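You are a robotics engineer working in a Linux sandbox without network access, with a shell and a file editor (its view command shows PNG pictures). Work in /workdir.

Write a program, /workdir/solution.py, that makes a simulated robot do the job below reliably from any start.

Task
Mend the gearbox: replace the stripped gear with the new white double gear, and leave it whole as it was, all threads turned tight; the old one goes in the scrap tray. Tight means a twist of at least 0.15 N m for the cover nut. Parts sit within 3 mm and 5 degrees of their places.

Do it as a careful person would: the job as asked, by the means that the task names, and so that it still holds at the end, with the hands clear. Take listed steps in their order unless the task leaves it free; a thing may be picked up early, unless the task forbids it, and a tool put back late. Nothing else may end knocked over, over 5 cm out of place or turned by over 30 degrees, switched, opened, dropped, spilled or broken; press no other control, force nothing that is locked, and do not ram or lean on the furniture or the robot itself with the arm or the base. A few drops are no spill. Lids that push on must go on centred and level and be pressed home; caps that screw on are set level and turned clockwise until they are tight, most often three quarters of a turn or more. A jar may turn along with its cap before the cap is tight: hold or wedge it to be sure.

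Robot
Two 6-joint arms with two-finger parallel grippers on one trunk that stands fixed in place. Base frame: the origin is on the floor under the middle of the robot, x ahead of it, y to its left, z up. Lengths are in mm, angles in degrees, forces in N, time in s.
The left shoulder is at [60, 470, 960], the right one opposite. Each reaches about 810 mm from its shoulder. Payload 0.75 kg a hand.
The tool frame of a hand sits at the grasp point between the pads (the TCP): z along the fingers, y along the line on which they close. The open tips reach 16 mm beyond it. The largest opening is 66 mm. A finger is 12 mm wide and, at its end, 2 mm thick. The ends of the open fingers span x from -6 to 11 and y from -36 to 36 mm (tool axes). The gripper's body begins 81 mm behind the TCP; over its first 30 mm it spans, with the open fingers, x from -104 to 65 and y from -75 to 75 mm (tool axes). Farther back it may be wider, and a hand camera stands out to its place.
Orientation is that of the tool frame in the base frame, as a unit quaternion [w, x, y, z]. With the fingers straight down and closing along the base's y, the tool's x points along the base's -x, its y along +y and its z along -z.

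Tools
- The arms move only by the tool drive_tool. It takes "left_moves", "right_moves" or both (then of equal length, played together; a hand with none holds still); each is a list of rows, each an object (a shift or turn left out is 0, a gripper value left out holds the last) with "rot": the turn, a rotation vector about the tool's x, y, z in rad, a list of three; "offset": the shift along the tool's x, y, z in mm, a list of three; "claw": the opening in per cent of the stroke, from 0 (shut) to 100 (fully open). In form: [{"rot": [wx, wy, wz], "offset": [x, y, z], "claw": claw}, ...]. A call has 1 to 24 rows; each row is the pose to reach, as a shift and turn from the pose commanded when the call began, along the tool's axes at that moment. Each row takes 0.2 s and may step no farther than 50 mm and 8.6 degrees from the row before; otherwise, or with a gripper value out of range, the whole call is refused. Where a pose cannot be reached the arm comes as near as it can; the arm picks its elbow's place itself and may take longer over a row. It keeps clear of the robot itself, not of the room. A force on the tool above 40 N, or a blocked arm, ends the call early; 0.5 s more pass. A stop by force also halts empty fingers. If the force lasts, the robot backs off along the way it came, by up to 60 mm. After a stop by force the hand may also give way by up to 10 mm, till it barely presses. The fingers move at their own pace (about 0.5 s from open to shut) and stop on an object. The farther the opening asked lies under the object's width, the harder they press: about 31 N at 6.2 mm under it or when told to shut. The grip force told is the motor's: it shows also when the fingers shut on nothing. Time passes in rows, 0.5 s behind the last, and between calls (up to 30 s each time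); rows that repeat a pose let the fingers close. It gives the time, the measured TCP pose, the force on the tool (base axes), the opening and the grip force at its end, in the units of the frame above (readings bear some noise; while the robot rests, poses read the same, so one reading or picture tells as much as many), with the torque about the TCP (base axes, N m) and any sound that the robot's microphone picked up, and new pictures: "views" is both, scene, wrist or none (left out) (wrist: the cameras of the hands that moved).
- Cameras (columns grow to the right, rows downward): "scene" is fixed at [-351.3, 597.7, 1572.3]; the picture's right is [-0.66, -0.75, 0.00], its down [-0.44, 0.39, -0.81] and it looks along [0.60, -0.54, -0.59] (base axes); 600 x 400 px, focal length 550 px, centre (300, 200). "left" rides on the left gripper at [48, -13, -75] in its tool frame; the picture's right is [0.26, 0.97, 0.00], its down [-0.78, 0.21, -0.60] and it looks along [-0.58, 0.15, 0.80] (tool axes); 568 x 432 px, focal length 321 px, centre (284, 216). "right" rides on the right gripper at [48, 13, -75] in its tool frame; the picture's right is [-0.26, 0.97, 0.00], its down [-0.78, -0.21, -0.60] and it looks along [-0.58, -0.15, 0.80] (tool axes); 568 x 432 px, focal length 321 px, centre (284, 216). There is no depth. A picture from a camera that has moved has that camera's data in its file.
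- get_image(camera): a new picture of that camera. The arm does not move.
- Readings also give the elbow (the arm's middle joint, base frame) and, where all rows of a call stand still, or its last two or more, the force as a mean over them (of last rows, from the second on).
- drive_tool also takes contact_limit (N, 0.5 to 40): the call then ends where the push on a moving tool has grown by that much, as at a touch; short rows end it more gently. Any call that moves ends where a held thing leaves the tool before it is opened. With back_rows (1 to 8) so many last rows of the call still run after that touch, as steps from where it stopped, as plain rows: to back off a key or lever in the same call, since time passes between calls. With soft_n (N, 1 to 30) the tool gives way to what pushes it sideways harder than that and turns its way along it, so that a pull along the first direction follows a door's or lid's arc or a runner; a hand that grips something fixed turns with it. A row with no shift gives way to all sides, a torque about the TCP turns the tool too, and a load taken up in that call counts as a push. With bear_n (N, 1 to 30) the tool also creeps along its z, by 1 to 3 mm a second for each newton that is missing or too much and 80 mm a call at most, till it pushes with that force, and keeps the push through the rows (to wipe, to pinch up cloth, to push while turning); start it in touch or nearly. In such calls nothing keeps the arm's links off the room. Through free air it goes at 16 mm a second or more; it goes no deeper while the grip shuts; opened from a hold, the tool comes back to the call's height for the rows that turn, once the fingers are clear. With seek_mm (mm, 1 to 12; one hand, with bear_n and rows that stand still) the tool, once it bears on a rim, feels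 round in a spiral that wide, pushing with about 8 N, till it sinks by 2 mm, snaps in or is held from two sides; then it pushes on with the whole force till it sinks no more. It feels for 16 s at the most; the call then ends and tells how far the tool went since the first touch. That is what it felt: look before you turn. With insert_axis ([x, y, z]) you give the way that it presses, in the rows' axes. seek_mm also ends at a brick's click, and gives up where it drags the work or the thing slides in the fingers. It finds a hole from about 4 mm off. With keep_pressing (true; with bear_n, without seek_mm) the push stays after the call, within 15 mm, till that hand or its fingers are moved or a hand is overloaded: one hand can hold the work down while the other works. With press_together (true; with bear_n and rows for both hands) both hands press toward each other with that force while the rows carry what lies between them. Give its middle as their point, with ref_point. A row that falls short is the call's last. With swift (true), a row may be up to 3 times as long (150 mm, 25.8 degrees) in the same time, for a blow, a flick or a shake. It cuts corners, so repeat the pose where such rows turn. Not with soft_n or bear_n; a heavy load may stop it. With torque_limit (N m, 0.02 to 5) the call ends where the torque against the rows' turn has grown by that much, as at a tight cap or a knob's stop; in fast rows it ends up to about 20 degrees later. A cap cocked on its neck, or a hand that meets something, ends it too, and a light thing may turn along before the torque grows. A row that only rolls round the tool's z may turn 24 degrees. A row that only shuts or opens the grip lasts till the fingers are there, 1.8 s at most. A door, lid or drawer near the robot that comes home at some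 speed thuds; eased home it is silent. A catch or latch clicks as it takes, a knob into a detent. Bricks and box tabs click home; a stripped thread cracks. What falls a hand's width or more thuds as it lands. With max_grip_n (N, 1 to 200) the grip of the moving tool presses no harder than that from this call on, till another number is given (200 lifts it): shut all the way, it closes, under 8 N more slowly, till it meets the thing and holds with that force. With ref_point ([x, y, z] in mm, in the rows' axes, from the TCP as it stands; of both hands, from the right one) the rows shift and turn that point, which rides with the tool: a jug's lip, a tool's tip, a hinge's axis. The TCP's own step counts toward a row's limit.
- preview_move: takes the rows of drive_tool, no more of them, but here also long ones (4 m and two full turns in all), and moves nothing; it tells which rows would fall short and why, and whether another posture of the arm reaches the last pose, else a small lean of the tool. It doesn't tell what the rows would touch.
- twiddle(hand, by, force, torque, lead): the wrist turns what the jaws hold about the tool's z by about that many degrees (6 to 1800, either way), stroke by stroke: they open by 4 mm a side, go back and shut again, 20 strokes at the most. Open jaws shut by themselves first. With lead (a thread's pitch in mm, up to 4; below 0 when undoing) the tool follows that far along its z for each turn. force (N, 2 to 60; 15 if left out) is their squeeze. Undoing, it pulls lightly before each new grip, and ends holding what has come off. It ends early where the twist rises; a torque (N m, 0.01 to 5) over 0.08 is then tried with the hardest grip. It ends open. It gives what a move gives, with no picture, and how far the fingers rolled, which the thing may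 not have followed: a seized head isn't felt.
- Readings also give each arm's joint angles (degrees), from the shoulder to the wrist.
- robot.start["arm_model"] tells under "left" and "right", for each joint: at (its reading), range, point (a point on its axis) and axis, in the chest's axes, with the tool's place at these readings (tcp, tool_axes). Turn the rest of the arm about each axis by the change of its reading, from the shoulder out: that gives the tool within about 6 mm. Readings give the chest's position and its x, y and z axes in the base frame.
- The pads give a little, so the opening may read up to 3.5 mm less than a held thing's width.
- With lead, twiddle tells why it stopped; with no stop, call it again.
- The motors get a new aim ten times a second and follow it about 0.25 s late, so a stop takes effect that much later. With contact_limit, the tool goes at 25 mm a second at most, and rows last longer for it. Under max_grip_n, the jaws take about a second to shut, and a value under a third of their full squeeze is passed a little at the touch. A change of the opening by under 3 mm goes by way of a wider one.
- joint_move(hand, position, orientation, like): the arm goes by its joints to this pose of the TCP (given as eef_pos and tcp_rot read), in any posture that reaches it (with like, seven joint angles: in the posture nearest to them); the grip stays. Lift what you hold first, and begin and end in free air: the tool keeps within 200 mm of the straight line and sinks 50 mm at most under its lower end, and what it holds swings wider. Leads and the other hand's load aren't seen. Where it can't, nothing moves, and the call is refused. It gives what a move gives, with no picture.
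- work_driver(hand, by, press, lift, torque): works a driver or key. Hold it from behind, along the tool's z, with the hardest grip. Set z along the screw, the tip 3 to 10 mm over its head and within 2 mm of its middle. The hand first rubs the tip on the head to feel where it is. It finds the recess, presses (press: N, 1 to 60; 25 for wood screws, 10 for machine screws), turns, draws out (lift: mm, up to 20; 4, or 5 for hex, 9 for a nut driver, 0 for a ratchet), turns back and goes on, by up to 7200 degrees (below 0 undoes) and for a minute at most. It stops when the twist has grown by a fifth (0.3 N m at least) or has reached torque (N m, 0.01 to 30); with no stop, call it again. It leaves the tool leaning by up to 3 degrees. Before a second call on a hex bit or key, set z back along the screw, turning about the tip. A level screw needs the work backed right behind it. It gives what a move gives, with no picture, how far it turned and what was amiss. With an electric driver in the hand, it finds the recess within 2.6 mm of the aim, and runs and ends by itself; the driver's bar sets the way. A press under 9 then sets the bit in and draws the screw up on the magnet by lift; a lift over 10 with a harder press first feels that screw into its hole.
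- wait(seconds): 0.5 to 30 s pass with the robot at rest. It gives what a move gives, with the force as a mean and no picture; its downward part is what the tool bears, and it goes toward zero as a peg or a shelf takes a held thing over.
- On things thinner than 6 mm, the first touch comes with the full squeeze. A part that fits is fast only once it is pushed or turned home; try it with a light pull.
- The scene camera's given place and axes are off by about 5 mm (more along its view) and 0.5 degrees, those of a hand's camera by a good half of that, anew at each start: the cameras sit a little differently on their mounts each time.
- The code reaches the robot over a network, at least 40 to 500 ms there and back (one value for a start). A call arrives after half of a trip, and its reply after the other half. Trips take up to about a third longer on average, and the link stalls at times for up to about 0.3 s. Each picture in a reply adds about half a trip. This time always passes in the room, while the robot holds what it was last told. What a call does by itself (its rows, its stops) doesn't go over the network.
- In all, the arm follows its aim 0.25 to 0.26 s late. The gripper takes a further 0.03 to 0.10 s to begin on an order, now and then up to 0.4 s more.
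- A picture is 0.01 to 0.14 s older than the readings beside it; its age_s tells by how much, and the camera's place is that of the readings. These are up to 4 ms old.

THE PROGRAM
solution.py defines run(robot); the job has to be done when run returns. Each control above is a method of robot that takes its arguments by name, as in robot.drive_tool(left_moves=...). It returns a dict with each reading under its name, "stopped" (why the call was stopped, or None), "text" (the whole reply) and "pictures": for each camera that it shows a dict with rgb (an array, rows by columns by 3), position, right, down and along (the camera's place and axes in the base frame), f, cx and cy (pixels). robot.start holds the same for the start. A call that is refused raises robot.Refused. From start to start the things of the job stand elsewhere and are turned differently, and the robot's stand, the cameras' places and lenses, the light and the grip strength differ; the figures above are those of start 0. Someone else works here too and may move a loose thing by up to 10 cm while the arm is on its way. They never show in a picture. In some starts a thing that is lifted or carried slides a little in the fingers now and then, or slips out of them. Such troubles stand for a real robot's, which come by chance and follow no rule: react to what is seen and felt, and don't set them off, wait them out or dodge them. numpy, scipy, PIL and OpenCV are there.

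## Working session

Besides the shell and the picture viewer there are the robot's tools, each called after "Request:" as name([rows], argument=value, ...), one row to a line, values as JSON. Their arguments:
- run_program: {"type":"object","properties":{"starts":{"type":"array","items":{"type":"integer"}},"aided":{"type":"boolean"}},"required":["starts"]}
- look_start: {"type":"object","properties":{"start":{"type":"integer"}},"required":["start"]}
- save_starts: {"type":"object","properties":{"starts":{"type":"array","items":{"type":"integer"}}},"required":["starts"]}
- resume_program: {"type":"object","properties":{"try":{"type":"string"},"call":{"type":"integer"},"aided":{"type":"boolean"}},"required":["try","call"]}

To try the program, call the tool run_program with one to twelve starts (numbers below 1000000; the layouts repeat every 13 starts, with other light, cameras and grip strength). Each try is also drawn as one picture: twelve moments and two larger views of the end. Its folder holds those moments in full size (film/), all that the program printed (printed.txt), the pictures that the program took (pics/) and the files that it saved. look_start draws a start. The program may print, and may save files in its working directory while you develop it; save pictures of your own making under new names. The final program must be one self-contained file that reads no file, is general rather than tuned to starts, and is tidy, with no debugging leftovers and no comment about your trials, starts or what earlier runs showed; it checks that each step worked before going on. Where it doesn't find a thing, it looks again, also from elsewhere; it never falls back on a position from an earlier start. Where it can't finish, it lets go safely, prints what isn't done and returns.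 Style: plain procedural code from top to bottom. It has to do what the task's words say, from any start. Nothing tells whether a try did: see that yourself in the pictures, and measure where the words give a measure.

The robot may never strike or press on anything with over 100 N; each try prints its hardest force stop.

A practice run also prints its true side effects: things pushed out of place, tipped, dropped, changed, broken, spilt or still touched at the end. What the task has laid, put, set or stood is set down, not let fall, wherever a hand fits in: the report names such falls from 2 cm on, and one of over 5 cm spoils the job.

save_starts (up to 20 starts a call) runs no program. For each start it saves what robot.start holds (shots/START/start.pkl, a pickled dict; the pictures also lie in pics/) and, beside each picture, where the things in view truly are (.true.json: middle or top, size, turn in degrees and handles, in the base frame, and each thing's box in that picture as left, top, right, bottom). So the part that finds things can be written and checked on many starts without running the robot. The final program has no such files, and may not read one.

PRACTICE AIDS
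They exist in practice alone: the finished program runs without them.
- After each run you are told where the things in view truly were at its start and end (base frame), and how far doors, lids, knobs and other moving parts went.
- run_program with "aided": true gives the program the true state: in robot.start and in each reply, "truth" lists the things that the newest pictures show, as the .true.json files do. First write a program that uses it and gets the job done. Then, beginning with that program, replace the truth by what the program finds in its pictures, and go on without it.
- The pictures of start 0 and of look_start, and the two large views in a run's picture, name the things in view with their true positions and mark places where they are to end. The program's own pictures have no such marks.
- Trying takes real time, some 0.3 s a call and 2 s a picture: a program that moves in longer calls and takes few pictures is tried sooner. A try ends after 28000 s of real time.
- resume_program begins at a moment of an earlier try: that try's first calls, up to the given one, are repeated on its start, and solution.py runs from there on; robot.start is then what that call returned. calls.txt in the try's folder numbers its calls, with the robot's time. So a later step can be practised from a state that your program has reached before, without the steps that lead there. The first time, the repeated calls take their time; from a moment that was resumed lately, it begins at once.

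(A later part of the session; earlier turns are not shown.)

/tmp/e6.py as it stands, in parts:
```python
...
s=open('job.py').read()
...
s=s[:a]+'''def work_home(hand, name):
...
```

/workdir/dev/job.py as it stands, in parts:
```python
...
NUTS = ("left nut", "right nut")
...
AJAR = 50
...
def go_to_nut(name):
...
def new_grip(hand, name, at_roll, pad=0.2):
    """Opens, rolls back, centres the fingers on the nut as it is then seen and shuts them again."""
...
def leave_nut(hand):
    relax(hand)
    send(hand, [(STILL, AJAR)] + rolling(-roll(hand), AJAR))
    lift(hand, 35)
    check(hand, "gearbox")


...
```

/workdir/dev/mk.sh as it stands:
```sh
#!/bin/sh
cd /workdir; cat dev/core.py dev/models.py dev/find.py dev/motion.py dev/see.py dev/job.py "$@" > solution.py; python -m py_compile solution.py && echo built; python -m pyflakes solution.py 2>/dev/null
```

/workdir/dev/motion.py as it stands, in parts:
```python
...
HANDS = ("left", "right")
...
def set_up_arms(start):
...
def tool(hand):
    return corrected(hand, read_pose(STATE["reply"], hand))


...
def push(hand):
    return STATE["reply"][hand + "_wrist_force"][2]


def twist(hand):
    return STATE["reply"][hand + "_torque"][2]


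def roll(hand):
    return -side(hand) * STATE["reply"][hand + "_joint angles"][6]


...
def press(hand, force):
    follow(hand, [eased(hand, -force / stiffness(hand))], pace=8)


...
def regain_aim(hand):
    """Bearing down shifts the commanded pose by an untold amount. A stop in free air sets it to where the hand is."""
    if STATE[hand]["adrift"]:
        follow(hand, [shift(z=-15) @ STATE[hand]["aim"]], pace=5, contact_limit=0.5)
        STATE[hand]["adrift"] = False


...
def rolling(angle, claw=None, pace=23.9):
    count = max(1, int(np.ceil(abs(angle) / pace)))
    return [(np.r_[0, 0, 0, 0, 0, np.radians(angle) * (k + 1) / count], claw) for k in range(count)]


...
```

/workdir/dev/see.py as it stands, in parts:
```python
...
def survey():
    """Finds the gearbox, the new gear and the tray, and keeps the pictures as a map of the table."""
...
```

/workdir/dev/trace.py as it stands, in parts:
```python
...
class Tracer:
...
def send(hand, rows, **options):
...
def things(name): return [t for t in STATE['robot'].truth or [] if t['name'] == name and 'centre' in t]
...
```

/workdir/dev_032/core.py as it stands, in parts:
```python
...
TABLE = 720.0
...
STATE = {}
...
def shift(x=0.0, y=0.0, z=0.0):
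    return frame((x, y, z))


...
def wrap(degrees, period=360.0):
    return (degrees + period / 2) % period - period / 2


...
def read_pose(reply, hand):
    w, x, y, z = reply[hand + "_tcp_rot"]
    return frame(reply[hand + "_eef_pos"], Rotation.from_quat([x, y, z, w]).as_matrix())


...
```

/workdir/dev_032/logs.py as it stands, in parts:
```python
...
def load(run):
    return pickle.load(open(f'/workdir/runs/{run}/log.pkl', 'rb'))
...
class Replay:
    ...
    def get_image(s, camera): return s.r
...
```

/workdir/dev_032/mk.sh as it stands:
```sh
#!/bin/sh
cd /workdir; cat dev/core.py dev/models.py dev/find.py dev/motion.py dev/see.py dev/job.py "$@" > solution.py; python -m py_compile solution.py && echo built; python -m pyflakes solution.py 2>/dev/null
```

View /tmp/a.png

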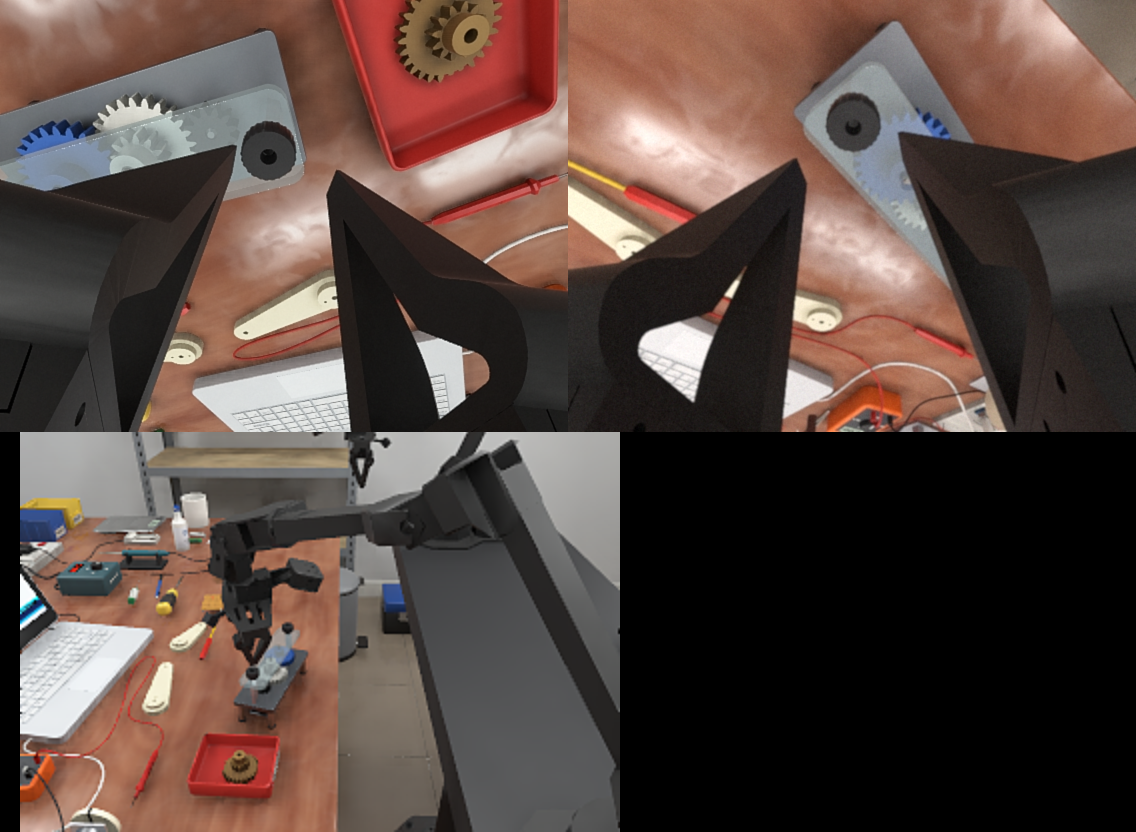

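```bash
cd /workdir; cat dev/ex11.py; echo ------; cat dev/ex12.py; echo ------; cat dev/resume.py; echo -----; cat dev/ex16.py; echo ----; cat dev/trace.py; cat dev/tight2.py
```

```text
_full = run
def probe(hand, tag, angle, count):
    for k in range(count):
        why = send(hand, rolling(angle) + [(np.r_[0, 0, 0, 0, 0, np.radians(angle)], None)] * 2); r = STATE['reply']
        STATE['robot'].get_image(camera=hand)
        P = tool(hand); nut = sorted(things('cover nut'), key=lambda t: np.hypot(*(np.array(t['centre'][:2]) - P[:2, 3])))[0]; box = things('gearbox frame')
        say('PROBE', tag, k, 'roll %.1f cmd %.1f' % (roll(hand), wrap(facing(P) - facing(STATE[hand]['aim']))), 'tq', r[hand + '_torque'][2], 'Fz', r[hand + '_wrist_force'][2], 'nut', nut['yaw'], nut['centre'][2], 'box', box and box[0]['yaw'], 'w', width(hand))
def loosen(hand, name):
    new_grip(hand, name, 60); press(hand, 10); send(hand, rolling(-70, pace=6)); relax(hand); probe(hand, 'loose', 0.01, 1)
def run(robot):
    if min(np.linalg.norm(np.array(robot.start['left_eef_pos']) - k) for k in [[365.1, 205.1, 1009.5], [313.3, 165.3, 1076.3]]) > 0.5:
        return _full(robot)
    robot = Tracer(robot)
    STATE.update(robot=robot, reply=robot.start, where={}, views=[], blocked=[],
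                 slack=dict.fromkeys(NUTS, 0.0), fitted={*NUTS, "cover", "blue gear", "stripped gear"})
    try:
        set_up_arms(robot.start); survey()
        name = NUTS[0]
        hand = go_to_nut(name); new_grip(hand, name, 0, 3.2); probe(hand, 'Aundo', -3, 9); loosen(hand, name); leave_nut(hand)
        tighten(name)
        hand = go_to_nut(name); new_grip(hand, name, 0, 3.2); probe(hand, 'Dundo', -3, 12); leave_nut(hand)
        name = NUTS[1]
        hand = go_to_nut(name); loosen(hand, name); new_grip(hand, name, 0, 3.2); send(hand, rolling(25, pace=6)); probe(hand, 'Edo', 3, 20)
        loosen(hand, name); new_grip(hand, name, 0, 3.2)
        for by in (-8, 150):
            r = STATE['reply'] = robot.twiddle(hand=hand, by=by, torque=0.15, lead=1.0 if by > 0 else -1.0); STATE[hand]['aim'] = read_pose(r, hand)
            say('TWIDDLE', [l for l in r['text'].split('\n') if not l.startswith(('time_s', 'left_', 'right_', 'chest'))]); probe(hand, 'Tw', 0.01, 1)
        leave_nut(hand)
    finally: dump()
------

def note(hand, tag):
    r = STATE['reply']; STATE['robot'].get_image(camera=hand)
    P = tool(hand); nut = sorted(things('cover nut'), key=lambda t: np.hypot(*(np.array(t['centre'][:2]) - P[:2, 3])))[0]; box = things('gearbox frame')[0]
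    say('PROBE', tag, 'roll %.1f' % roll(hand), 'tq', twist(hand), 'Fz', push(hand), 'w', width(hand), 'z %.1f' % P[2, 3], 'nut', -wrap(nut['yaw'] - box['yaw']), 'box', box['yaw'], box['centre'])
def loosen(hand, name):
    new_grip(hand, name, 60, 3.2); press(hand, 6); send(hand, rolling(-70, pace=6)); relax(hand); note(hand, 'loose')
def run(robot):
    restore(robot, '018_start56', 433)
    hand, name = 'left', 'left nut'; STATE['slack'][name] = 0.0
    try:
        note(hand, 'stroke stop')
        for tag, force in (('none', None), ('p2', 2), ('p8', 8), ('p0', 0), ('p4', 4)):
            new_grip(hand, name, 0, 3.2)
            if force is not None: press(hand, force)
            for k in range(5):
                send(hand, rolling(18, pace=3)); note(hand, tag)
            loosen(hand, name)
        for tq in (0.15, 0.25):
            new_grip(hand, name, 0, 3.2)
            r = STATE['reply'] = STATE['robot'].twiddle(hand=hand, by=150, torque=tq, lead=1.0); STATE[hand]['aim'] = read_pose(r, hand)
            say('TWIDDLE', tq, [l for l in r['text'].split('\n') if not l.startswith(('time_s', 'left_', 'right_', 'chest'))]); note(hand, 'tw')
    finally: dump()
------

def restore(robot, run_name, n):
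    start, log = pickle.load(open('/workdir/runs/%s/log.pkl' % run_name, 'rb'))
    e = next(e for e in log if e[0] == n + 1)
    STATE.update(e[4]); STATE.update(robot=Tracer(robot), reply=robot.start, views=[])
    STATE['robot'].n = n
    for m in log:
        if m[0] <= n and m[1] == 'drive_tool': STATE['reply'] = m[3]
    for m in log:
        if m[1] == 'get_image' and m[0] < 12:
            cam = m[2]['camera']; v = make_view(m[3]['pictures'][cam])
            if cam != 'scene': v['read'] = v['pose'] @ inv(STATE[cam]['told mount'])
            STATE['views'].append((None if cam == 'scene' else cam, v))
-----

def run(robot):
    for name, n in (('033_start144', 156), ('033_start148', 159), ('033_start149', 172), ('033_start147', 141)):
        log = pickle.load(open('/workdir/runs/%s/log.pkl' % name, 'rb'))[1]
        if np.allclose(next(e for e in log if e[0] == n)[3]['pictures']['scene']['position'], robot.start['pictures']['scene']['position'], atol=0.2): break
    say('restoring', name, n)
    restore(robot, name, n)
    STATE['lost'] = next(((h, STATE[h]['lost'][0], shift(z=130) @ STATE[h]['lost'][1]) for h in HANDS if STATE[h]['lost']), None)
    try:
        attempt(refit, 'cover')
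    except Failed as e: say('!!!!! END', e)
    finally: dump()
----


# ---- dev tracing
import pickle, copy, re
np.set_printoptions(precision=1, suppress=True, linewidth=220)
LOG = []
SHOWN = ('gearbox frame', 'cover nut', 'gearbox cover', 'blue gear', 'stripped gear', 'white double gear', 'scrap tray', 'pinion')
def say(*a):
    with open('trace.txt', 'a') as f: print(*a, file=f)
def snapshot(): return copy.deepcopy({k: v for k, v in STATE.items() if k not in ('robot', 'last_fit', 'reply', 'views', 'map')})
class Tracer:
    def __init__(s, robot): s.r = robot; s.start = robot.start; s.Refused = robot.Refused; s.n = 0; s.truth = robot.start.get('truth')
    def __getattr__(s, name):
        def call(**kw):
            r = getattr(s.r, name)(**kw); s.n += 1
            if r.get('truth'): s.truth = r['truth']
            LOG.append((s.n, name, kw, r, snapshot(), STATE.get('reply') if name == 'get_image' else None))
            return r
        return call
def dump():
    with open('log.pkl', 'wb') as f: pickle.dump((STATE['robot'].start, LOG), f)
_send = send
def send(hand, rows, **options):
    why = _send(hand, rows, **options); r = STATE['reply']; T = read_pose(r, hand); e = unstep(T @ inv(STATE[hand]['aim']))
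    extra = [l for l in r['text'].split('\n') if not l.startswith(('time_s', 'left_', 'right_', 'chest', 'pictures', 'stopped')) and 'joints allow' not in l]
    import sys
    fr = sys._getframe(1); names = []
    while fr and len(names) < 3:
        if fr.f_code.co_name not in ('follow', 'descend'): names.append(fr.f_code.co_name)
        fr = fr.f_back
    say('%3d t=%.0f %s %s' % (STATE['robot'].n, r['time_s'], hand[0], '<'.join(names[:2])), tool(hand)[:3, 3], 'off', T[:3, 3] - STATE[hand]['aim'][:3, 3], 'F', r[hand + '_wrist_force'], r[hand + '_torque'][2], 'w', r[hand + '_width'], r[hand + '_grasp_force'], 'roll', roll(hand), (why or '').replace('; the commanded pose is now the measured one', ''), extra or '')
    return why
def things(name): return [t for t in STATE['robot'].truth or [] if t['name'] == name and 'centre' in t]
def seen(*names):
    say('      truth', '; '.join('%s %d %d %d y%d t%d' % (t['name'][-5:], *t['centre'], t['yaw'], t['tilt']) for t in STATE['robot'].truth or [] if t['name'] in (names or SHOWN) and 'centre' in t))
TN = {'gearbox': 'gearbox frame', 'white gear': 'white double gear', 'cover': 'gearbox cover', 'tray': 'scrap tray', 'left nut': 'cover nut', 'right nut': 'cover nut'}
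def near_truth(name, P, tag):
    ts = sorted(things(TN.get(name, name)), key=lambda t: np.hypot(*(np.array(t['centre'][:2]) - P[:2, 3])))
    return ' '.join('%s(%d %d %d y%d t%d)' % (tag, *t['centre'], t['yaw'], t['tilt']) for t in ts[:1])
def _wrap_sight():
    global record, fit_thing, run, attempt, print, calibrate, new_grip, settle
    _record, _fit, _run, _attempt, _print, _calibrate, _settle = record, fit_thing, run, attempt, print, calibrate, settle
    def fit_thing(view, name, T, spread):
        r = _fit(view, name, T, spread); STATE.setdefault('shares', []).append('%s %.2f' % (name[:2], r[1]))
        import sys
        if sys._getframe(1).f_code.co_name in ('new_grip', 'take_off') or sys._getframe(3).f_code.co_name == 'calibrate' and spread == LOOSE:
            d = inv(T) @ r[0]
            say('    #%d' % STATE['robot'].n, sys._getframe(1).f_code.co_name, name, 'd', d[:3, 3], 'tilt', np.degrees(np.cross([0, 0, 1], r[0][:3, 2]))[:2], 'in tool', (inv(view['tool']) @ r[0])[:3, 3], 'slack %.1f' % STATE['slack'].get(name, 0), STATE.pop('shares', [])[-2:], near_truth(name, T, 'T'), near_truth('gearbox', T, 'B') if name != 'gearbox' else '')
        return r
    def record(name, T, view):
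        _record(name, T, view); P = STATE['where'][name]; held = ''
        for hand in HANDS:
            n = STATE[hand]['holds']
            if n:
                H = held_pose(hand); held = 'grip %s' % STATE[hand]['grip'][:3, 3]
                if name == 'gearbox':
                    rel = inv(seat(n, SEATS[n][1])) @ H; held += ' rel %s tilt %s' % (rel[:3, 3], np.degrees(np.cross([0, 0, 1], rel[:3, 2]))[:2]) + (' yaw %.1f' % heading(rel) if n == 'cover' else '')
                held += ' ' + near_truth(n, H, 'H')
        say('    #%d' % STATE['robot'].n, name, P[:3, 3], '%.1f' % heading(P), STATE.pop('shares', [])[-2:], near_truth(name, P, 'T'), held)
    def calibrate(hand):
        _calibrate(hand); say('  calibrated', hand, np.degrees(STATE[hand]['lean']), STATE[hand]['offset'])
    def settle(hand, goal, *a):
        before = goal[:3, 3] - tool(hand)[:3, 3]; n = STATE['robot'].n; r = _settle(hand, goal, *a)
        if STATE['robot'].n > n: say('      settled', r, before, '->', goal[:3, 3] - tool(hand)[:3, 3], 'slant %.1f swing %.1f' % (np.degrees(np.linalg.norm(np.cross(goal[:3, 2], tool(hand)[:3, 2]))), wrap(facing(goal) - facing(tool(hand)))))
        return r
    global recover
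    _recover = recover
    def recover(hand, name, last):
        say('----- recover', name, last[:3, 3])
        try: _recover(hand, name, last)
        finally: say('      fitted', sorted(STATE['fitted']), STATE['slack'], STATE.get('shares')); seen()
    def attempt(action, *a):
        say('=====', action.__name__, *a); r = _attempt(action, *a); seen(); return r
    def print(*a, **k):
        if not k: say('!!!!!', *a, STATE.pop('shares', [])[-6:])
        _print(*a, **k)
    def run(robot):
        try: _run(Tracer(robot))
        finally: dump()
_wrap_sight()
import re,glob,sys,pickle
import numpy as np
wrap=lambda d:(d+180)%360-180
for d in sorted(glob.glob('/workdir/runs/'+sys.argv[1]+'_*')):
    try: start,LOG=pickle.load(open(d+'/log.pkl','rb'))
    except Exception: continue
    L=open(d+'/trace.txt').read().split('\n'); E={e[0]:e for e in LOG}; out=[]
    for i,l in enumerate(L):
        m=re.match(r'\s*(\d+) t=\d+ (.) pull_tight<',l)
        if not m or 'stopped' not in l: continue
        n=int(m.group(1)); hand={'l':'left','r':'right'}[m.group(2)]
        if 'press_on<' not in ''.join(L[:i]): continue
        j=max(k for k in range(i) if 'press_on<' in L[k]); p=int(L[j].split()[0])
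        seq=[]
        for k in range(p,min(k for k in E if k>n and E[k][1]=='get_image')+1):
            if E[k][1]!='get_image': continue
            tr=[t for t in E[k][3]['truth'] if 'centre' in t]; c=np.array(E[k][3]['pictures'][E[k][2]['camera']]['position'])
            P=np.array(E[max(q for q in E if q<k and E[q][1]!='get_image')][3][hand+'_eef_pos'])
            nuts=[t for t in tr if t['name']=='cover nut' and np.hypot(*(np.array(t['centre'][:2])-P[:2]))<40]; b=[t for t in tr if t['name']=='gearbox frame']
            if nuts and b: seq.append(nuts[0]['yaw']-b[0]['yaw'])
        out.append('%s past %d (before pull %d) tq %.2f grip %.0f'%(hand[0],wrap(seq[0]-seq[-1]),wrap(seq[0]-seq[-2]),E[n+2][3][hand+'_torque'][2],E[n+2][3][hand+'_grasp_force']))
    print(d[14:],' | '.join(out))
```

```bash
cd /workdir; cat dev/core.py dev/models.py dev/find.py
```

```text
"""Mends the gearbox: nuts, cover and blue gear come off, the stripped gear goes in the scrap tray,
the white gear goes on, and all is put back with the nuts tight.

Things are found by colour and placed by fitting their edges in the hands' pictures, so that the fingers are steered
by what their own camera sees. A step that goes wrong begins anew from how things then are.
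Lengths are in mm, angles in degrees; a pose is a 4 x 4 matrix.
"""
import cv2
import numpy as np
from scipy.ndimage import gaussian_filter, gaussian_filter1d, map_coordinates
from scipy.spatial.transform import Rotation

TABLE = 720.0
DOWN = np.diag([-1.0, 1.0, -1.0])
STATE = {}


# ---------------------------------------------------------------- geometry

def turn(vector):
    return Rotation.from_rotvec(vector).as_matrix()


def turn_vector(R):
    return Rotation.from_matrix(R).as_rotvec()


def frame(p=(0, 0, 0), R=np.eye(3)):
    T = np.eye(4)
    T[:3, :3], T[:3, 3] = R, p
    return T


def shift(x=0.0, y=0.0, z=0.0):
    return frame((x, y, z))


def spin(degrees):
    return frame(R=turn([0, 0, np.radians(degrees)]))


def inv(T):
    return np.linalg.inv(T)


def apply(T, points):
    return np.asarray(points, float) @ T[:3, :3].T + T[:3, 3]


def step(x):
    return frame(x[:3], turn(x[3:]))


def unstep(T):
    return np.r_[T[:3, 3], turn_vector(T[:3, :3])]


def heading(T):
    return np.degrees(np.arctan2(T[1, 0], T[0, 0]))


def wrap(degrees, period=360.0):
    return (degrees + period / 2) % period - period / 2


def apart(A, B):
    return np.hypot(*(A[:2, 3] - B[:2, 3]))


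def about(point, R):
    return frame(point) @ frame(R=R) @ inv(frame(point))


def upright(T, z):
    return shift(T[0, 3], T[1, 3], z) @ spin(heading(T))


def read_pose(reply, hand):
    w, x, y, z = reply[hand + "_tcp_rot"]
    return frame(reply[hand + "_eef_pos"], Rotation.from_quat([x, y, z, w]).as_matrix())


# ---------------------------------------------------------------- pictures

def make_view(picture):
    axes = np.array([picture["right"], picture["down"], picture["along"]]).T
    rgb = np.asarray(picture["rgb"], float)
    smooth = gaussian_filter(rgb, (0.6, 0.6, 0))
    return {"pose": frame(picture["position"], Rotation.from_matrix(axes).as_matrix()),
            "f": picture["f"], "centre": np.array([picture["cx"], picture["cy"]]) - 0.5, "rgb": smooth,
            "light": np.log(smooth.mean(2) + 25),
            "red": 2.5 * (smooth[..., 0] - smooth[..., 2]) / (smooth[..., 0] + smooth[..., 2] + 40),
            "free": np.ones(rgb.shape[:2], np.uint8), "haze": np.ones(rgb.shape[:2], np.float32)}


def project(view, points):
    c = apply(inv(view["pose"]), points)
    return c[..., :2] / np.maximum(c[..., 2:], 1.0) * view["f"] + view["centre"]


def sample(image, pixels, outside=0.0):
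    return map_coordinates(image, [pixels[..., 1], pixels[..., 0]], order=1, cval=outside, output=float)


def finger_points(width, side):
    shape = np.array([[9, 0, 16], [-1.4, 0, 16], [8.3, 2.2, 16], [-1.4, 2, 16], [17, 0, -40], [-18, 0, -40],
                      [20, 25, -40], [-18, 25, -40], [20, 0, -58], [-26, 0, -58], [22, 34, -58], [-26, 34, -58.0]])
    return (shape + [0, width / 2, 0]) * [1, side, 1]


def hull_of(view, points):
    return cv2.convexHull(np.clip(project(view, points), -3000, 3000).astype(np.int32))


def hide(view, points, margin=3):
    hull = hull_of(view, points)
    cv2.fillConvexPoly(view["free"], hull, 0)
    cv2.polylines(view["free"], [hull], True, 0, 2 * margin)


# ---------------------------------------------------------------- edge models
# An edge point is a row: place (3), direction (3; the body lies to its left seen from above), how much
# lighter and how much redder the outside is expected to be (0, 0: any contrast).

DARK, BRIGHT, GREY, RED, ANY = (1, 0), (-1, 0), (0, 1), (0, -1), (0, 0)


def edges(points, directions, look):
    points = np.asarray(points, float)
    return np.c_[points, np.broadcast_to(directions, points.shape), np.tile(look, (len(points), 1))]


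def line(a, b, look, spacing=3.0):
    a, b = np.array(a, float), np.array(b, float)
    length = np.linalg.norm(b - a)
    count = max(2, int(length / spacing))
    return edges(a + np.outer((np.arange(count) + 0.5) / count, b - a), (b - a) / length, look)


def circle(x, y, z, radius, look, count=24, first=0.0, span=2 * np.pi):
    a = first + span * (np.arange(count) + 0.5) / count
    out = np.c_[np.cos(a), np.sin(a), 0 * a]
    return edges(out * radius + [x, y, z], np.cross([0, 0, 1], out), look)


def rectangle(half_x, half_y, z, corner, look):
    x, y = half_x - corner, half_y - corner
    return np.vstack([line((half_x, -y, z), (half_x, y, z), look), line((x, half_y, z), (-x, half_y, z), look),
                      line((-half_x, y, z), (-half_x, -y, z), look), line((-x, -half_y, z), (x, -half_y, z), look)])


def cylinder(eye, x, y, radius, bottom, top, outline, rim, count=12):
    """The outline of an upright cylinder as seen from the eye, and the near rim of its top."""
    toward = np.arctan2(eye[1] - y, eye[0] - x)
    half = np.arccos(min(1.0, radius / np.hypot(eye[0] - x, eye[1] - y)))
    parts = [circle(x, y, top, radius, outline, count, toward + half, 2 * np.pi - 2 * half)]
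    if half > 0.5:
        parts += [circle(x, y, top, radius, rim, count, toward - half, 2 * half),
                  circle(x, y, bottom, radius, outline, count, toward - half, 2 * half)]
        for side, (a, b) in ((1, (bottom, top)), (-1, (top, bottom))):
            u, v = x + radius * np.cos(toward + side * half), y + radius * np.sin(toward + side * half)
            parts.append(line((u, v, a), (u, v, b), outline))
    return np.vstack(parts)


def unhidden(model, eye, solids):
    """Drops the edge points that lie behind one of the upright cylinders (x, y, radius, bottom, top)."""
    P = model[:, :3]
    keep = np.ones(len(P), bool)
    for x, y, radius, bottom, top in solids:
        for z in np.linspace(bottom, top, int((top - bottom) / 2) + 2):
            hit = P[:, :2] + (eye[:2] - P[:, :2]) * ((z - P[:, 2]) / (eye[2] - P[:, 2]))[:, None]
            keep &= (P[:, 2] > z - 0.5) | (np.hypot(hit[:, 0] - x, hit[:, 1] - y) > radius)
    return model[keep]


def edge_profiles(view, T, model, reach):
    """Edge strength across each visible edge point, and how the point moves across with the body's pose."""
    P = model[:, :3]
    at = project(view, apply(T, P))
    along = project(view, apply(T, P + 0.5 * model[:, 3:6])) - at
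    length = np.linalg.norm(along, axis=1)
    seen = (sample(view["free"], at) > 0.9) & (length > 0.3 * np.median(length))
    model, P, at, along = model[seen], P[seen], at[seen], along[seen] / length[seen, None]
    across = np.c_[-along[:, 1], along[:, 0]]
    offsets = np.arange(-reach, reach + 0.01, 0.5)
    spots = at[:, None] + np.arange(-reach - 1, reach + 1.01, 0.5)[:, None] * across[:, None]
    rise = []
    for name in ("light", "red"):
        value = sum(sample(view[name], spots + k * along[:, None]) for k in (-1, 0, 1)) / 3
        rise.append(value[:, 4:] - value[:, :-4])
    free = sample(view["free"], spots) > 0.9
    look = model[:, 6:8]
    strength = np.where(look.any(1)[:, None], look[:, :1] * rise[0] + look[:, 1:] * rise[1], np.hypot(*rise))
    strength = np.maximum(strength, 0) * (free[:, 4:] & free[:, :-4]) * sample(view["haze"], spots[:, 2:-2])
    size = [0.1] * 3 + [0.001] * 3
    slopes = [((project(view, apply(T @ step(np.eye(6)[k] * size[k]), P)) - at) * across).sum(1) / size[k]
              for k in range(6)]
    return offsets, strength, np.array(slopes).T, model


def fit(view, T, build, spread):
    """Fits an edge model to a picture. build(eye) gives the model; spread is the doubt about T in the body's axes
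    (mm and degrees). Returns the pose, the share of the visible points that lie on an edge, and their number.
    The share is marked down unless the edges hold the body both lengthwise and crosswise."""
    sigma = np.r_[spread[:3], np.radians(spread[3:])]
    guess = T
    scale = view["f"] / np.linalg.norm(T[:3, 3] - view["pose"][:3, 3])
    reach = int(np.clip(2.5 * scale * max(spread[:2]) + 4, 6, 45))
    offsets, strength, slopes, model = edge_profiles(view, T, build(apply(inv(T), view["pose"][:3, 3])), reach)
    if len(slopes) < 12:
        return T, 0.0, 0
    gain = gaussian_filter1d(strength / (strength + 0.08), 1.5, axis=1)
    gain -= gain.mean(1, keepdims=True)
    random = np.random.default_rng(0)
    tries = random.normal(size=(3000, 6)) * sigma
    for _ in range(7):
        index = np.clip(np.rint(2 * (tries @ slopes.T + reach)).astype(int), 0, len(offsets) - 1)
        score = gain[np.arange(len(slopes)), index].sum(1) - 0.5 * ((tries / sigma) ** 2).sum(1)
        kept = tries[np.argsort(-score)[:40]]
        mixed = kept[random.integers(40, size=(3, 1000))]
        tries = np.vstack([kept, mixed[0] + 0.5 * (mixed[1] - mixed[2])])
    T = T @ step(kept[0])
    for tolerance in (2.5, 1.8, 1.2, 1.0):
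        offsets, strength, slopes, model = edge_profiles(view, T, build(apply(inv(T), view["pose"][:3, 3])), 5)
        if len(slopes) < 12:
            return guess, 0.0, 0
        inner = strength[:, 1:-1]
        peaks = (inner >= strength[:, :-2]) & (inner > strength[:, 2:])
        bend = np.minimum(strength[:, :-2] - 2 * inner + strength[:, 2:], -1e-9)
        places = offsets[1:-1] + 0.25 * np.clip((strength[:, :-2] - strength[:, 2:]) / bend, -2, 2)
        worth = peaks * inner ** 2 / (inner ** 2 + 0.05 ** 2)
        x, before = np.zeros(6), unstep(inv(guess) @ T)
        for _ in range(5):
            weight = worth * np.exp(-0.5 * ((places - (slopes @ x)[:, None]) / tolerance) ** 2)
            pick = np.arange(len(slopes)), weight.argmax(1)
            weighted = slopes.T * weight[pick] / 0.8 ** 2
            x = np.linalg.solve(weighted @ slopes + np.diag(sigma ** -2.0),
                                weighted @ places[pick] - before / sigma ** 2)
        T = T @ step(x)
    telling = slopes[:, :2] ** 2
    return T, min(weight[pick].mean(), *(1.4 * weight[pick] @ telling / telling.sum(0))), len(slopes)


# ---------------------------------------------------------------- the parts
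# Gearbox frame: origin in the middle of the plate's top, x toward the blue gear's end, z up.
# Loose parts have their origin in the middle of their underside.

PLATE = TABLE + 45.0
STUD_X, MIDDLE_X, BLUE_X, PINION_X = 76.0, -6.0, 32.0, -44.0
COVER_TOP, HUB_TOP, SHAFT_TOP, STUD_TOP = 44.5, 35.6, 42.0, 53.0
SEATS = {"left nut": (-STUD_X, COVER_TOP), "right nut": (STUD_X, COVER_TOP), "cover": (0.0, COVER_TOP - 8),
         "blue gear": (BLUE_X, 11.6), "stripped gear": (MIDDLE_X, 0.6), "white gear": (MIDDLE_X, 0.6)}
HEIGHTS = {"nut": 14.1, "cover": 8.0, "blue gear": 24.0, "stripped gear": 35.0, "white gear": 35.0, "tray": 28.0}


def kind(name):
    return "nut" if name.endswith("nut") else name


def nut_edges(eye, x=0.0, z=0.0):
    return np.vstack([cylinder(eye, x, 0, 10.45, z + 3.9, z + 14.1, DARK, BRIGHT, 16),
                      circle(x, 0, z + 14.1, 3.1, DARK, 10)])


def gear_edges(eye, height):
    tooth = np.array([[25.2, -1.55, 10], [27.0, -0.95, 10], [27.9, 0, 10], [27.0, 0.95, 10], [25.2, 1.55, 10]])
    ways = np.array([[0.98, 0.2, 0], [0.9, 0.43, 0], [0, 1, 0], [-0.9, 0.43, 0], [-0.98, 0.2, 0]])
    wheel = np.vstack([edges(apply(spin(a), tooth), apply(spin(a), ways), ANY) for a in np.arange(26) * 360 / 26])
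    solids = [(0, 0, 9.5, 10, height)] + [(0, 0, 13.5, 10, 22)] * (height > 30)
    return np.vstack([unhidden(wheel, eye, solids), circle(0, 0, height, 8.9, ANY, 36),
                      circle(0, 0, height, 3.3, DARK, 20)])


def outline(eye, top, bottom):
    """The outline of a flat body, given its upper and lower rim: the lower one where that faces the eye."""
    near = [((eye - rim[:, :3]) * np.cross(rim[:, 3:6], [0, 0, 1])).sum(1) > 0 for rim in (top, bottom)]
    return np.vstack([top[~near[0]], bottom[near[1]]])


def cover_outline(eye, z):
    return outline(eye, rectangle(88, 22, z + 8, 8, ANY), rectangle(88, 22, z, 8, ANY))


def cover_edges(eye):
    holes = [circle(x, 0, 8, 3.4, ANY, 12) for x in (-STUD_X, MIDDLE_X, BLUE_X, STUD_X)]
    return np.vstack([cover_outline(eye, 0)] + holes)


def box_edges(eye):
    fitted = STATE["fitted"]
    model = [rectangle(88.2, 36.1, 0, 4, GREY)]
    solids = [(PINION_X, 0, 14, 1, 13)]
    for name in ("left nut", "right nut"):
        x = SEATS[name][0]
        solids.append((x, 0, 5.5, 0, 36))
        if name in fitted:
            z = COVER_TOP + STATE["slack"][name]
            model.append(nut_edges(eye, x, z))
            solids.append((x, 0, 9.9, z + 4.5, z + 13.5))
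        else:
            model.append(pin_edges(eye, x, COVER_TOP if "cover" in fitted else 38, STUD_TOP - 1.5))
    if "cover" in fitted:
        model.append(cover_outline(eye, COVER_TOP - 8))
    for x, names in ((MIDDLE_X, {"stripped gear", "white gear"}), (BLUE_X, {"blue gear"})):
        if names & fitted:
            z = SEATS[min(names)][1]
            solids.append((x, 0, 28, z, z + 10))
        if "cover" not in fitted:
            model.append(pin_edges(eye, x, HUB_TOP if names & fitted else 14, SHAFT_TOP - 1.2))
            model += [circle(x, 0, HUB_TOP, 8.9, ANY)] * len(names & fitted)
    return unhidden(np.vstack(model), eye, solids)


def pin_edges(eye, x, bottom, top):
    return cylinder(eye, x, 0, 3.0, bottom, top, ANY, ANY, 6)


def part_edges(name, eye):
    if name == "gearbox":
        return box_edges(eye)
    if name == "tray":
        return outline(eye, rectangle(47.6, 57.6, 28, 8, RED), rectangle(47, 57, 0, 8, RED))
    if name == "cover":
        return cover_edges(eye)
    return nut_edges(eye) if kind(name) == "nut" else gear_edges(eye, HEIGHTS[name])


def finger_edges(width):
    corners = np.array([[11.66, 8.75, 0], [8.31, 2.23, 16], [9, 0, 16], [-1.4, 0, 16], [-6, 0, 0]]) + [0, width / 2, 0]
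    return np.vstack([line(*(corners * [1, side, 1])[[a, b][::side]], DARK, 1.0)
                      for side in (1, -1) for a, b in ((0, 1), (2, 3), (3, 4))])


# ---------------------------------------------------------------- finding things in a picture

def ramp(value, low, high):
    return np.clip((value - low) / (high - low), 0, 1)


def colour_map(view, colour):
    """How much each pixel has that colour, from 0 to 1."""
    logs = np.log(view["rgb"] + 12)
    warm, yellow, light = logs[..., 0] - logs[..., 1], logs[..., 1] - logs[..., 2], logs.mean(2)
    wood = ramp(warm, 0.16, 0.24) * ramp(warm, 0.68, 0.58) * ramp(warm - yellow, -0.02, 0.05)
    light = light - np.average(light, weights=wood + 1e-6)
    return {"wood": wood, "deep wood": wood * (warm > 0.75 * np.average(warm, weights=wood + 1e-6)),
            "grey": ramp(warm, 0.22, 0.08), "pale": ramp(warm, 0.4, 0.1),
            "milky": ramp(warm, 0.4, 0.1) * ramp(light, 0, 0.6),
            "white": ramp(warm, 0.22, 0.08) * ramp(light, -0.1, 0.3) * ramp(warm + yellow, -0.45, -0.25),
            "dark": ramp(warm, 0.45, 0.25) * ramp(light, -0.15, -0.6),
            "red": ramp(warm, 0.45, 0.7) * ramp(yellow, 0.45, 0.3), "blue": ramp(warm + yellow, 0.0, -0.3),
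            "brass": ramp(yellow - warm, 0.0, 0.15)}[colour]


def from_above(view, image, xs, ys, z):
    """The image as it falls on the level z, and where that is in view."""
    pixels = project(view, np.dstack([*np.meshgrid(xs, ys, indexing="ij"), np.full((len(xs), len(ys)), z)]))
    return sample(image, pixels), sample(view["free"], pixels) > 0.9


def ring(x, radius, count):
    return circle(x, 0, 0, radius, ANY, count)[:, :2]


def grid(us, vs):
    return np.array([(u, v) for u in us for v in vs], float)


def template(name):
    """The colours of a thing as (colour, height, weight, points), and the turns at which to try them."""
    if name == "gearbox":
        us = np.linspace(-80, 80, 9)
        around = np.vstack([grid(us, (-46, 46)), grid((-98, 98), (-24, 0, 24))])
        patches = [("grey", PLATE, 1.0, grid(us, (-29, 29))), ("grey", PLATE, -0.7, around)]
        for part in STATE["fitted"] & {"left nut", "right nut"}:
            patches.append(("dark", PLATE + 56, 0.3, ring(SEATS[part][0], 6, 4)))
        if "blue gear" in STATE["fitted"]:
            patches.append(("blue", PLATE + 22, 0.5, ring(BLUE_X, 18, 8)))
        if "cover" not in STATE["fitted"]:
            patches.append(("dark", PLATE + 10, 0.15, ring(PINION_X, 8, 4)))
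        return patches, np.arange(-180, 180, 6)
    if name == "tray":
        around = np.vstack([grid((-64, 64), (-40, 0, 40)), grid((-30, 0, 30), (-74, 74))])
        inside = grid((-40, -14, 14, 40), (-50, -17, 17, 50))
        return [("red", TABLE + 20, 1.0, inside), ("red", TABLE + 20, -0.8, around)], np.arange(-90, 90, 10)
    if name == "cover":
        us = np.linspace(-81, 81, 10)
        around = np.vstack([grid(us, (-29, 29)), grid((-95, 95), (-14, -5, 5, 14))])
        inside = np.vstack([grid(us, (-15, 15)), grid((-81, 81), (-12, -4, 4, 12))])
        patches = [(colour, TABLE + 4, weight, points) for colour in ("pale", "milky")
                   for weight, points in ((0.6, inside), (-0.6, around))]
        return patches, np.arange(-90, 90, 5)
    if kind(name) == "nut":
        return [("dark", TABLE + 9, 1.0, ring(0, 6, 8)), ("dark", TABLE + 9, -1.0, ring(0, 21, 12))], [0]
    colour = {"white gear": "white", "blue gear": "blue", "stripped gear": "brass"}[name]
    return [(colour, TABLE + 10, 1.0, ring(0, 20, 16)), (colour, TABLE + 8, -1.0, ring(0, 35, 20))], [0]


def candidates(view, name, centre, within, count):
    """The places near the centre that have the thing's colours, best first, as (score, pose)."""
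    cell, border = (3.0, 40) if within > 200 else (2.0, 56)
    half = int(within / cell)
    xs, ys = (c + cell * np.arange(-half - border, half + border + 1) for c in centre[:2])
    patches, yaws = template(name)
    scores = np.zeros((len(yaws), 2 * half + 1, 2 * half + 1), np.float32)
    for colour, z, weight, points in patches:
        value, seen = from_above(view, colour_map(view, colour), xs, ys, z)
        layer = (gaussian_filter((value - 0.5) * seen, 2.0 / cell) * weight / len(points)).astype(np.float32)
        for score, yaw in zip(scores, yaws):
            for i, j in np.rint(points @ spin(yaw)[:2, :2].T / cell).astype(int) + border:
                score += layer[i:i + 2 * half + 1, j:j + 2 * half + 1]
    peaks, found = scores.max(0), []
    for _ in range(count):
        i, j = np.unravel_index(peaks.argmax(), peaks.shape)
        place = shift(xs[i + border], ys[j + border], PLATE if name == "gearbox" else TABLE)
        found.append((float(peaks[i, j]), place @ spin(yaws[scores[:, i, j].argmax()])))
        cv2.circle(peaks, (int(j), int(i)), int(20 / cell), -9.0, -1)
    return found


def has_its_colour(view, name, T):
    colour, z, _, points = template(name)[0][0]
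    pixels = project(view, apply(T, np.insert(points, 2, z - TABLE, axis=1)))
    return np.average(sample(colour_map(view, colour), pixels), weights=sample(view["free"], pixels) + 1e-6) > 0.4


def hide_part(view, name, T):
    """Masks what a held part hides. The milky cover does so only at its rim and holes, and dims the rest."""
    height = HEIGHTS[kind(name)]
    if name == "cover":
        cv2.fillConvexPoly(view["haze"], hull_of(view, apply(T, rectangle(88, 22, 4, 0, ANY)[:, :3])), 2.5)
        for us, vs in (((-88, 88), (22,)), ((-88, 88), (-22,)), ((88,), (-22, 22)), ((-88,), (-22, 22))):
            hide(view, apply(T, [(u, v, z) for u in us for v in vs for z in (0, height)]), 3)
        solids = [(x, 3.4, height) for x in (-STUD_X, MIDDLE_X, BLUE_X, STUD_X)]
    else:
        solids = [(0, 11, height)] if kind(name) == "nut" else [(0, 28, 10), (0, 10, height)]
    for x, radius, top in solids:
        hide(view, apply(T, np.vstack([circle(x, 0, z, radius, ANY)[:, :3] for z in (0, top)])), 3)


def fit_thing(view, name, T, spread):
    """The pose of a thing near T and how well it shows there, from 0 to 1."""
    turn_doubt = 7 if "gear" in name.split() else 0.1 if kind(name) == "nut" else spread[3]
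    T, share, count = fit(view, T, lambda eye: part_edges(name, eye),
                          (spread[0], spread[0], spread[1], spread[2], spread[2], turn_doubt))
    return T, share * min(1.0, count / {"nut": 30, "cover": 90}.get(kind(name), 50))


def best(fits):
    return max(fits, key=lambda item: item[1])


def locate(view, name, centre, within, least=0.62, tilt=0.5):
    """Searches a picture for a thing. Returns (merit, pose), or None."""
    found = []
    for score, guess in candidates(view, name, centre, within, 4):
        if score < (0.4 if name == "tray" else 0.15):
            continue
        if name == "gearbox" and name in STATE["where"]:
            guess = guess @ spin(180 * (abs(wrap(heading(guess) - heading(STATE["where"][name]))) > 90))
        guesses = [guess @ spin(angle) for angle in {"tray": (0, 90), "cover": (0, 180)}.get(name, (0,))]
        T, share = best(fit_thing(view, name, P, (5 if name == "tray" else 3, 4, tilt, 3)) for P in guesses)
        twins = [P for other, P in STATE["where"].items() if other != name and kind(other) == kind(name)]
        if share > least and all(apart(T, P) > 15 for P in twins):
            found.append((score + share, T))
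    return max(found, key=lambda item: item[0], default=None)


def is_borne(name, T):
    """Whether a part at T reaches down to the table or to the low things on it, or else lies on the gearbox."""
    lowest = apply(T, part_edges(name, np.array([0, 0, 200]))[:, :3])[:, 2].min()
    return TABLE - 12 < lowest < (PLATE + STUD_TOP + 12 if from_gearbox(T) < 45 else TABLE + 25)


def locate_askew(view, name, centre, within):
    """Searches a picture for a gear or the cover at any height and slant. Returns (pose, share)."""
    if name == "cover":
        slants = [spin(end) @ frame(R=turn([x, 0, 0])) for end in (0, 180) for x in np.linspace(-1, 1, 5)]
    else:
        slants = [frame(R=turn([x, y, 0])) for x, y in [(0, 0), *ring(0, 0.35, 6), *ring(0, 0.7, 12)]]
    fits = []
    for level in range(0, 101, 20):
        lowered = dict(view, pose=shift(z=-level) @ view["pose"])
        for _, guess in candidates(lowered, name, centre, within, 3 if name == "cover" else 2):
            fits += [fit_thing(view, name, shift(z=level) @ guess @ P, (5, 8, 8, 4)) for P in slants]
    fits = [fit_thing(view, name, T, LOOSE) for T, _ in sorted(fits, key=lambda f: -f[1] * is_borne(name, f[0]))[:8]]
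    return best((T, share * is_borne(name, T) * has_its_colour(view, name, T)) for T, share in fits)
```

Request:
save_starts(starts=[169,167,173,175])

```text
shots/169: start.pkl, pics/000_scene.true.json, pics/000_right.true.json, pics/000_left.true.json
shots/167: start.pkl, pics/000_scene.true.json, pics/000_right.true.json, pics/000_left.true.json
shots/173: start.pkl, pics/000_scene.true.json, pics/000_right.true.json, pics/000_left.true.json
shots/175: start.pkl, pics/000_scene.true.json, pics/000_right.true.json, pics/000_left.true.json
```

```bash
cd /workdir; cat > dev/ex17.py <<'E'

def note(hand, tag):
    STATE['robot'].get_image(camera=hand)
    P = tool(hand); nut = sorted(things('cover nut'), key=lambda t: np.hypot(*(np.array(t['centre'][:2]) - P[:2, 3])))[0]; box = things('gearbox frame')[0]
    _print0('PROBE', tag, 'roll %.1f' % roll(hand), 'tq', twist(hand), 'Fz', push(hand), 'nut z', nut['centre'][2], 'nut turn', -wrap(nut['yaw'] - box['yaw']), 'box', box['yaw'])
import builtins, glob
_print0 = builtins.print
def run(robot):
    scene = robot.get_image(camera='scene')['pictures']['scene']['position']
    starts = [pickle.load(open('/workdir/shots/%d/start.pkl' % n, 'rb')) for n in (169, 167, 173, 175)]
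    start = min(starts, key=lambda s: np.linalg.norm(np.array(s['pictures']['scene']['position']) - scene))
    robot = Tracer(robot)
    STATE.update(robot=robot, reply=robot.start, where={'white gear': shift(900, 900, TABLE)}, views=[], blocked=[], lost=None,
                 slack=dict.fromkeys(NUTS, 0.0), fitted={*NUTS, "cover", "blue gear", "white gear"})
    set_up_arms(start)
    for hand in HANDS:
        STATE[hand].update(aim=read_pose(robot.start, hand), adrift=True); regain_aim(hand)
    try:
        survey()
        for name in NUTS[::-1]:
            hand = go_to_nut(name)
            send(hand, rolling(-20, AJAR, pace=3)); _print0('free roll back', twist(hand))
            send(hand, rolling(20, AJAR, pace=3)); _print0('free roll on', twist(hand))
            new_grip(hand, name, 0, 3.2); press(hand, 4); note(hand, name + ' held')
            for k in range(12):
                send(hand, rolling(4, pace=2)); note(hand, name)
            leave_nut(hand)
    except Failed as e: _print0('END', e)
E
dev/mk.sh dev/trace.py dev/ex17.py
```

```text
built
```

Request:
resume_program(try="039_start169", call=638, aided=true)

```text
start 169: the program ran to its end; ended at 1208 s after 112 calls; force stops 0; side effects: none; picture: runs/041_start169/film.png
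truly, at the start (base frame, mm): gearbox frame middle [447.0, 52.0, 769.0], turned -106.0 degrees; pinion middle [459.0, 95.0, 772.0], turned -106.0 degrees; white double gear middle [389.0, -131.0, 737.0], turned 9.0 degrees; blue gear middle [439.0, 22.0, 789.0], turned -106.0 degrees; gearbox cover middle [447.0, 52.0, 806.0], turned -106.0 degrees; cover nut middle [468.0, 125.0, 817.0], turned -106.0 degrees; cover nut middle [427.0, -21.0, 817.0], turned -106.0 degrees; stripped gear middle [450.0, 58.0, 783.0], turned -106.0 degrees; scrap tray top [472.0, 218.0, 724.0], turned -92.0 degrees; scrap tray middle [472.0, 218.0, 734.0], turned -92.0 degrees; printed wheel middle [622.0, 348.0, 760.0], turned to 0.0 degrees (shut 0.0, open 360.0); test probe middle [604.0, 240.0, 726.0], turned -90.0 degrees; motor test rig middle [622.0, 420.0, 751.0], turned -90.0 degrees; direction switch middle [639.0, 475.0, 756.0], turned to -0.0 degrees (shut -25.0, open 25.0); USB plug middle [698.0, 402.0, 752.0], turned -96.0 degrees; insulated screwdriver middle [594.0, -133.0, 726.0], turned 180.0 degrees
truly, at the end (base frame, mm): gearbox frame middle [431.0, 44.0, 769.0], turned -103.0 degrees; pinion middle [441.0, 86.0, 772.0], turned -104.0 degrees; white double gear middle [432.0, 49.0, 783.0], turned -6.0 degrees; blue gear middle [424.0, 12.0, 789.0], turned -92.0 degrees; gearbox cover middle [432.0, 43.0, 806.0], turned -103.0 degrees; cover nut middle [448.0, 118.0, 817.0], turned -109.0 degrees; cover nut middle [414.0, -31.0, 817.0], turned 157.0 degrees; stripped gear middle [465.0, 222.0, 741.0], turned -84.0 degrees; scrap tray top [472.0, 218.0, 724.0], turned -92.0 degrees; scrap tray middle [472.0, 218.0, 734.0], turned -92.0 degrees; test probe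 middle [604.0, 240.0, 726.0], turned -90.0 degrees; long link middle [647.0, 30.0, 728.0], turned -82.0 degrees; red meter lead middle [690.0, 85.0, 726.0]; insulated screwdriver middle [594.0, -133.0, 726.0], turned 180.0 degrees; printed wheel middle [622.0, 348.0, 760.0], turned to 0.0 degrees (shut 0.0, open 360.0); USB cable middle [712.0, 271.0, 735.0]
truly, parts that move: printed wheel turns from 0 (shut) to 360 (open) degrees: 0 at the start, 0 to 0 on the way, 0 at the end; direction switch turns from -25 (shut) to 25 (open) degrees: -0 at the start, -0 to -0 on the way, -0 at the end; test button slides from 0 (shut) to 2 (open) mm: -0 at the start, -0 to -0 on the way, -0 at the end; speed knob turns from 0 (shut) to 270 (open) degrees: 0 at the start, 0 to 0 on the way, 0 at the end
free roll back -0.02
free roll on -0.03
PROBE right nut held roll -0.2 tq 0.04 Fz 12.3 nut z 817.0 nut turn 98.0 box -102.0
PROBE right nut roll 2.3 tq 0.29 Fz 5.8 nut z 817.0 nut turn 98.0 box -102.0
PROBE right nut roll 6.5 tq 0.23 Fz 6.4 nut z 817.0 nut turn 98.0 box -102.0
PROBE right nut roll 11.0 tq 0.22 Fz 8.1 nut z 817.0 nut turn 99.0 box -102.0
PROBE right nut roll 15.0 tq 0.17 Fz 5.7 nut z 817.0 nut turn 99.0 box -102.0
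PROBE right nut roll 19.4 tq 0.11 Fz 6.1 nut z 817.0 nut turn 99.0 box -102.0
PROBE right nut roll 23.3 tq 0.17 Fz 7.2 nut z 817.0 nut turn 99.0 box -102.0
PROBE right nut roll 26.7 tq 0.2 Fz 7.4 nut z 817.0 nut turn 99.0 box -102.0
PROBE right nut roll 30.5 tq 0.3 Fz 6.1 nut z 817.0 nut turn 99.0 box -102.0
PROBE right nut roll 34.5 tq 0.31 Fz 4.7 nut z 817.0 nut turn 100.0 box -102.0
PROBE right nut roll 38.5 tq 0.23 Fz 6.0 nut z 817.0 nut turn 100.0 box -102.0
PROBE right nut roll 43.0 tq 0.23 Fz 5.7 nut z 817.0 nut turn 100.0 box -102.0
PROBE right nut roll 47.2 tq 0.15 Fz 8.9 nut z 817.0 nut turn 101.0 box -102.0
free roll back -0.03
free roll on 0.0
PROBE left nut held roll 0.2 tq 0.0 Fz 5.6 nut z 817.0 nut turn 4.0 box -103.0
PROBE left nut roll 3.1 tq 0.28 Fz 5.5 nut z 817.0 nut turn 4.0 box -103.0
PROBE left nut roll 7.2 tq 0.2 Fz 6.8 nut z 817.0 nut turn 4.0 box -103.0
PROBE left nut roll 11.2 tq 0.18 Fz 4.7 nut z 817.0 nut turn 4.0 box -103.0
PROBE left nut roll 15.4 tq 0.12 Fz 6.6 nut z 817.0 nut turn 5.0 box -103.0
PROBE left nut roll 19.2 tq 0.16 Fz 5.6 nut z 817.0 nut turn 5.0 box -103.0
PROBE left nut roll 23.1 tq 0.27 Fz 6.4 nut z 817.0 nut turn 5.0 box -103.0
PROBE left nut roll 26.9 tq 0.34 Fz 5.1 nut z 817.0 nut turn 5.0 box -103.0
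PROBE left nut roll 31.0 tq 0.31 Fz 4.4 nut z 817.0 nut turn 6.0 box -103.0
PROBE left nut roll 35.2 tq 0.23 Fz 7.0 nut z 817.0 nut turn 6.0 box -103.0
PROBE left nut roll 39.3 tq 0.19 Fz 11.8 nut z 817.0 nut turn 6.0 box -103.0
PROBE left nut roll 43.5 tq 0.14 Fz 3.5 nut z 817.0 nut turn 6.0 box -103.0
PROBE left nut roll 47.5 tq 0.12 Fz 9.9 nut z 817.0 nut turn 6.0 box -103.0
```

```bash
cd /workdir; cp dev/final_037.py solution.py; cmp solution.py runs/039_start166/solution.py && echo "same as the file run on 166-177"; python -m py_compile solution.py && echo compiles; awk 'length>120' solution.py | wc -l; grep -nE 'open\(|pickle|truth|Tracer|inject|TODO|debug' solution.py; grep -n '^import\|^from\|print(' solution.py; for s in $(seq 166 177); do printf "%s: " $s; tr '\n' '|' < runs/039_start$s/printed.txt; echo; done
```

```text
same as the file run on 166-177
compiles
0
8:import cv2
9:import numpy as np
10:from scipy.ndimage import gaussian_filter, gaussian_filter1d, map_coordinates
11:from scipy.spatial.transform import Rotation
995:def footprint(name):
1047:        cv2.fillConvexPoly(free, cv2.convexHull(cells(P, footprint(name))[:, ::-1].copy()), 0)
1227:    u, v, _ = apply(inv(STATE["where"]["gearbox"]) @ STATE["where"][name], np.insert(footprint(name), 2, 0, axis=1)).T
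1302:    outline = np.vstack([footprint(name), grid((0,), (-45, 45) if name == "cover" else (-22, 22))])
1339:        if room_at(room, P, footprint("gearbox")) > 12 and studs_stretch(P) < REACH - 10:
1697:            print("Once more:", trouble)
1722:        print("Stopped:", trouble)
1723:        print("Not done:", "; ".join(" ".join((action.__name__, *names)) for action, *names in steps))
1728:            print(f"The {hand} hand is not clear:", trouble)
166: 
167: 
168: 
169: Once more: the blue gear is not where it was|Once more: the right nut did not go on|
170: 
171: 
172: 
173: Once more: the white gear is not where it was|
174: 
175: 
176: Once more: the right nut is not where it was|
177: 
```

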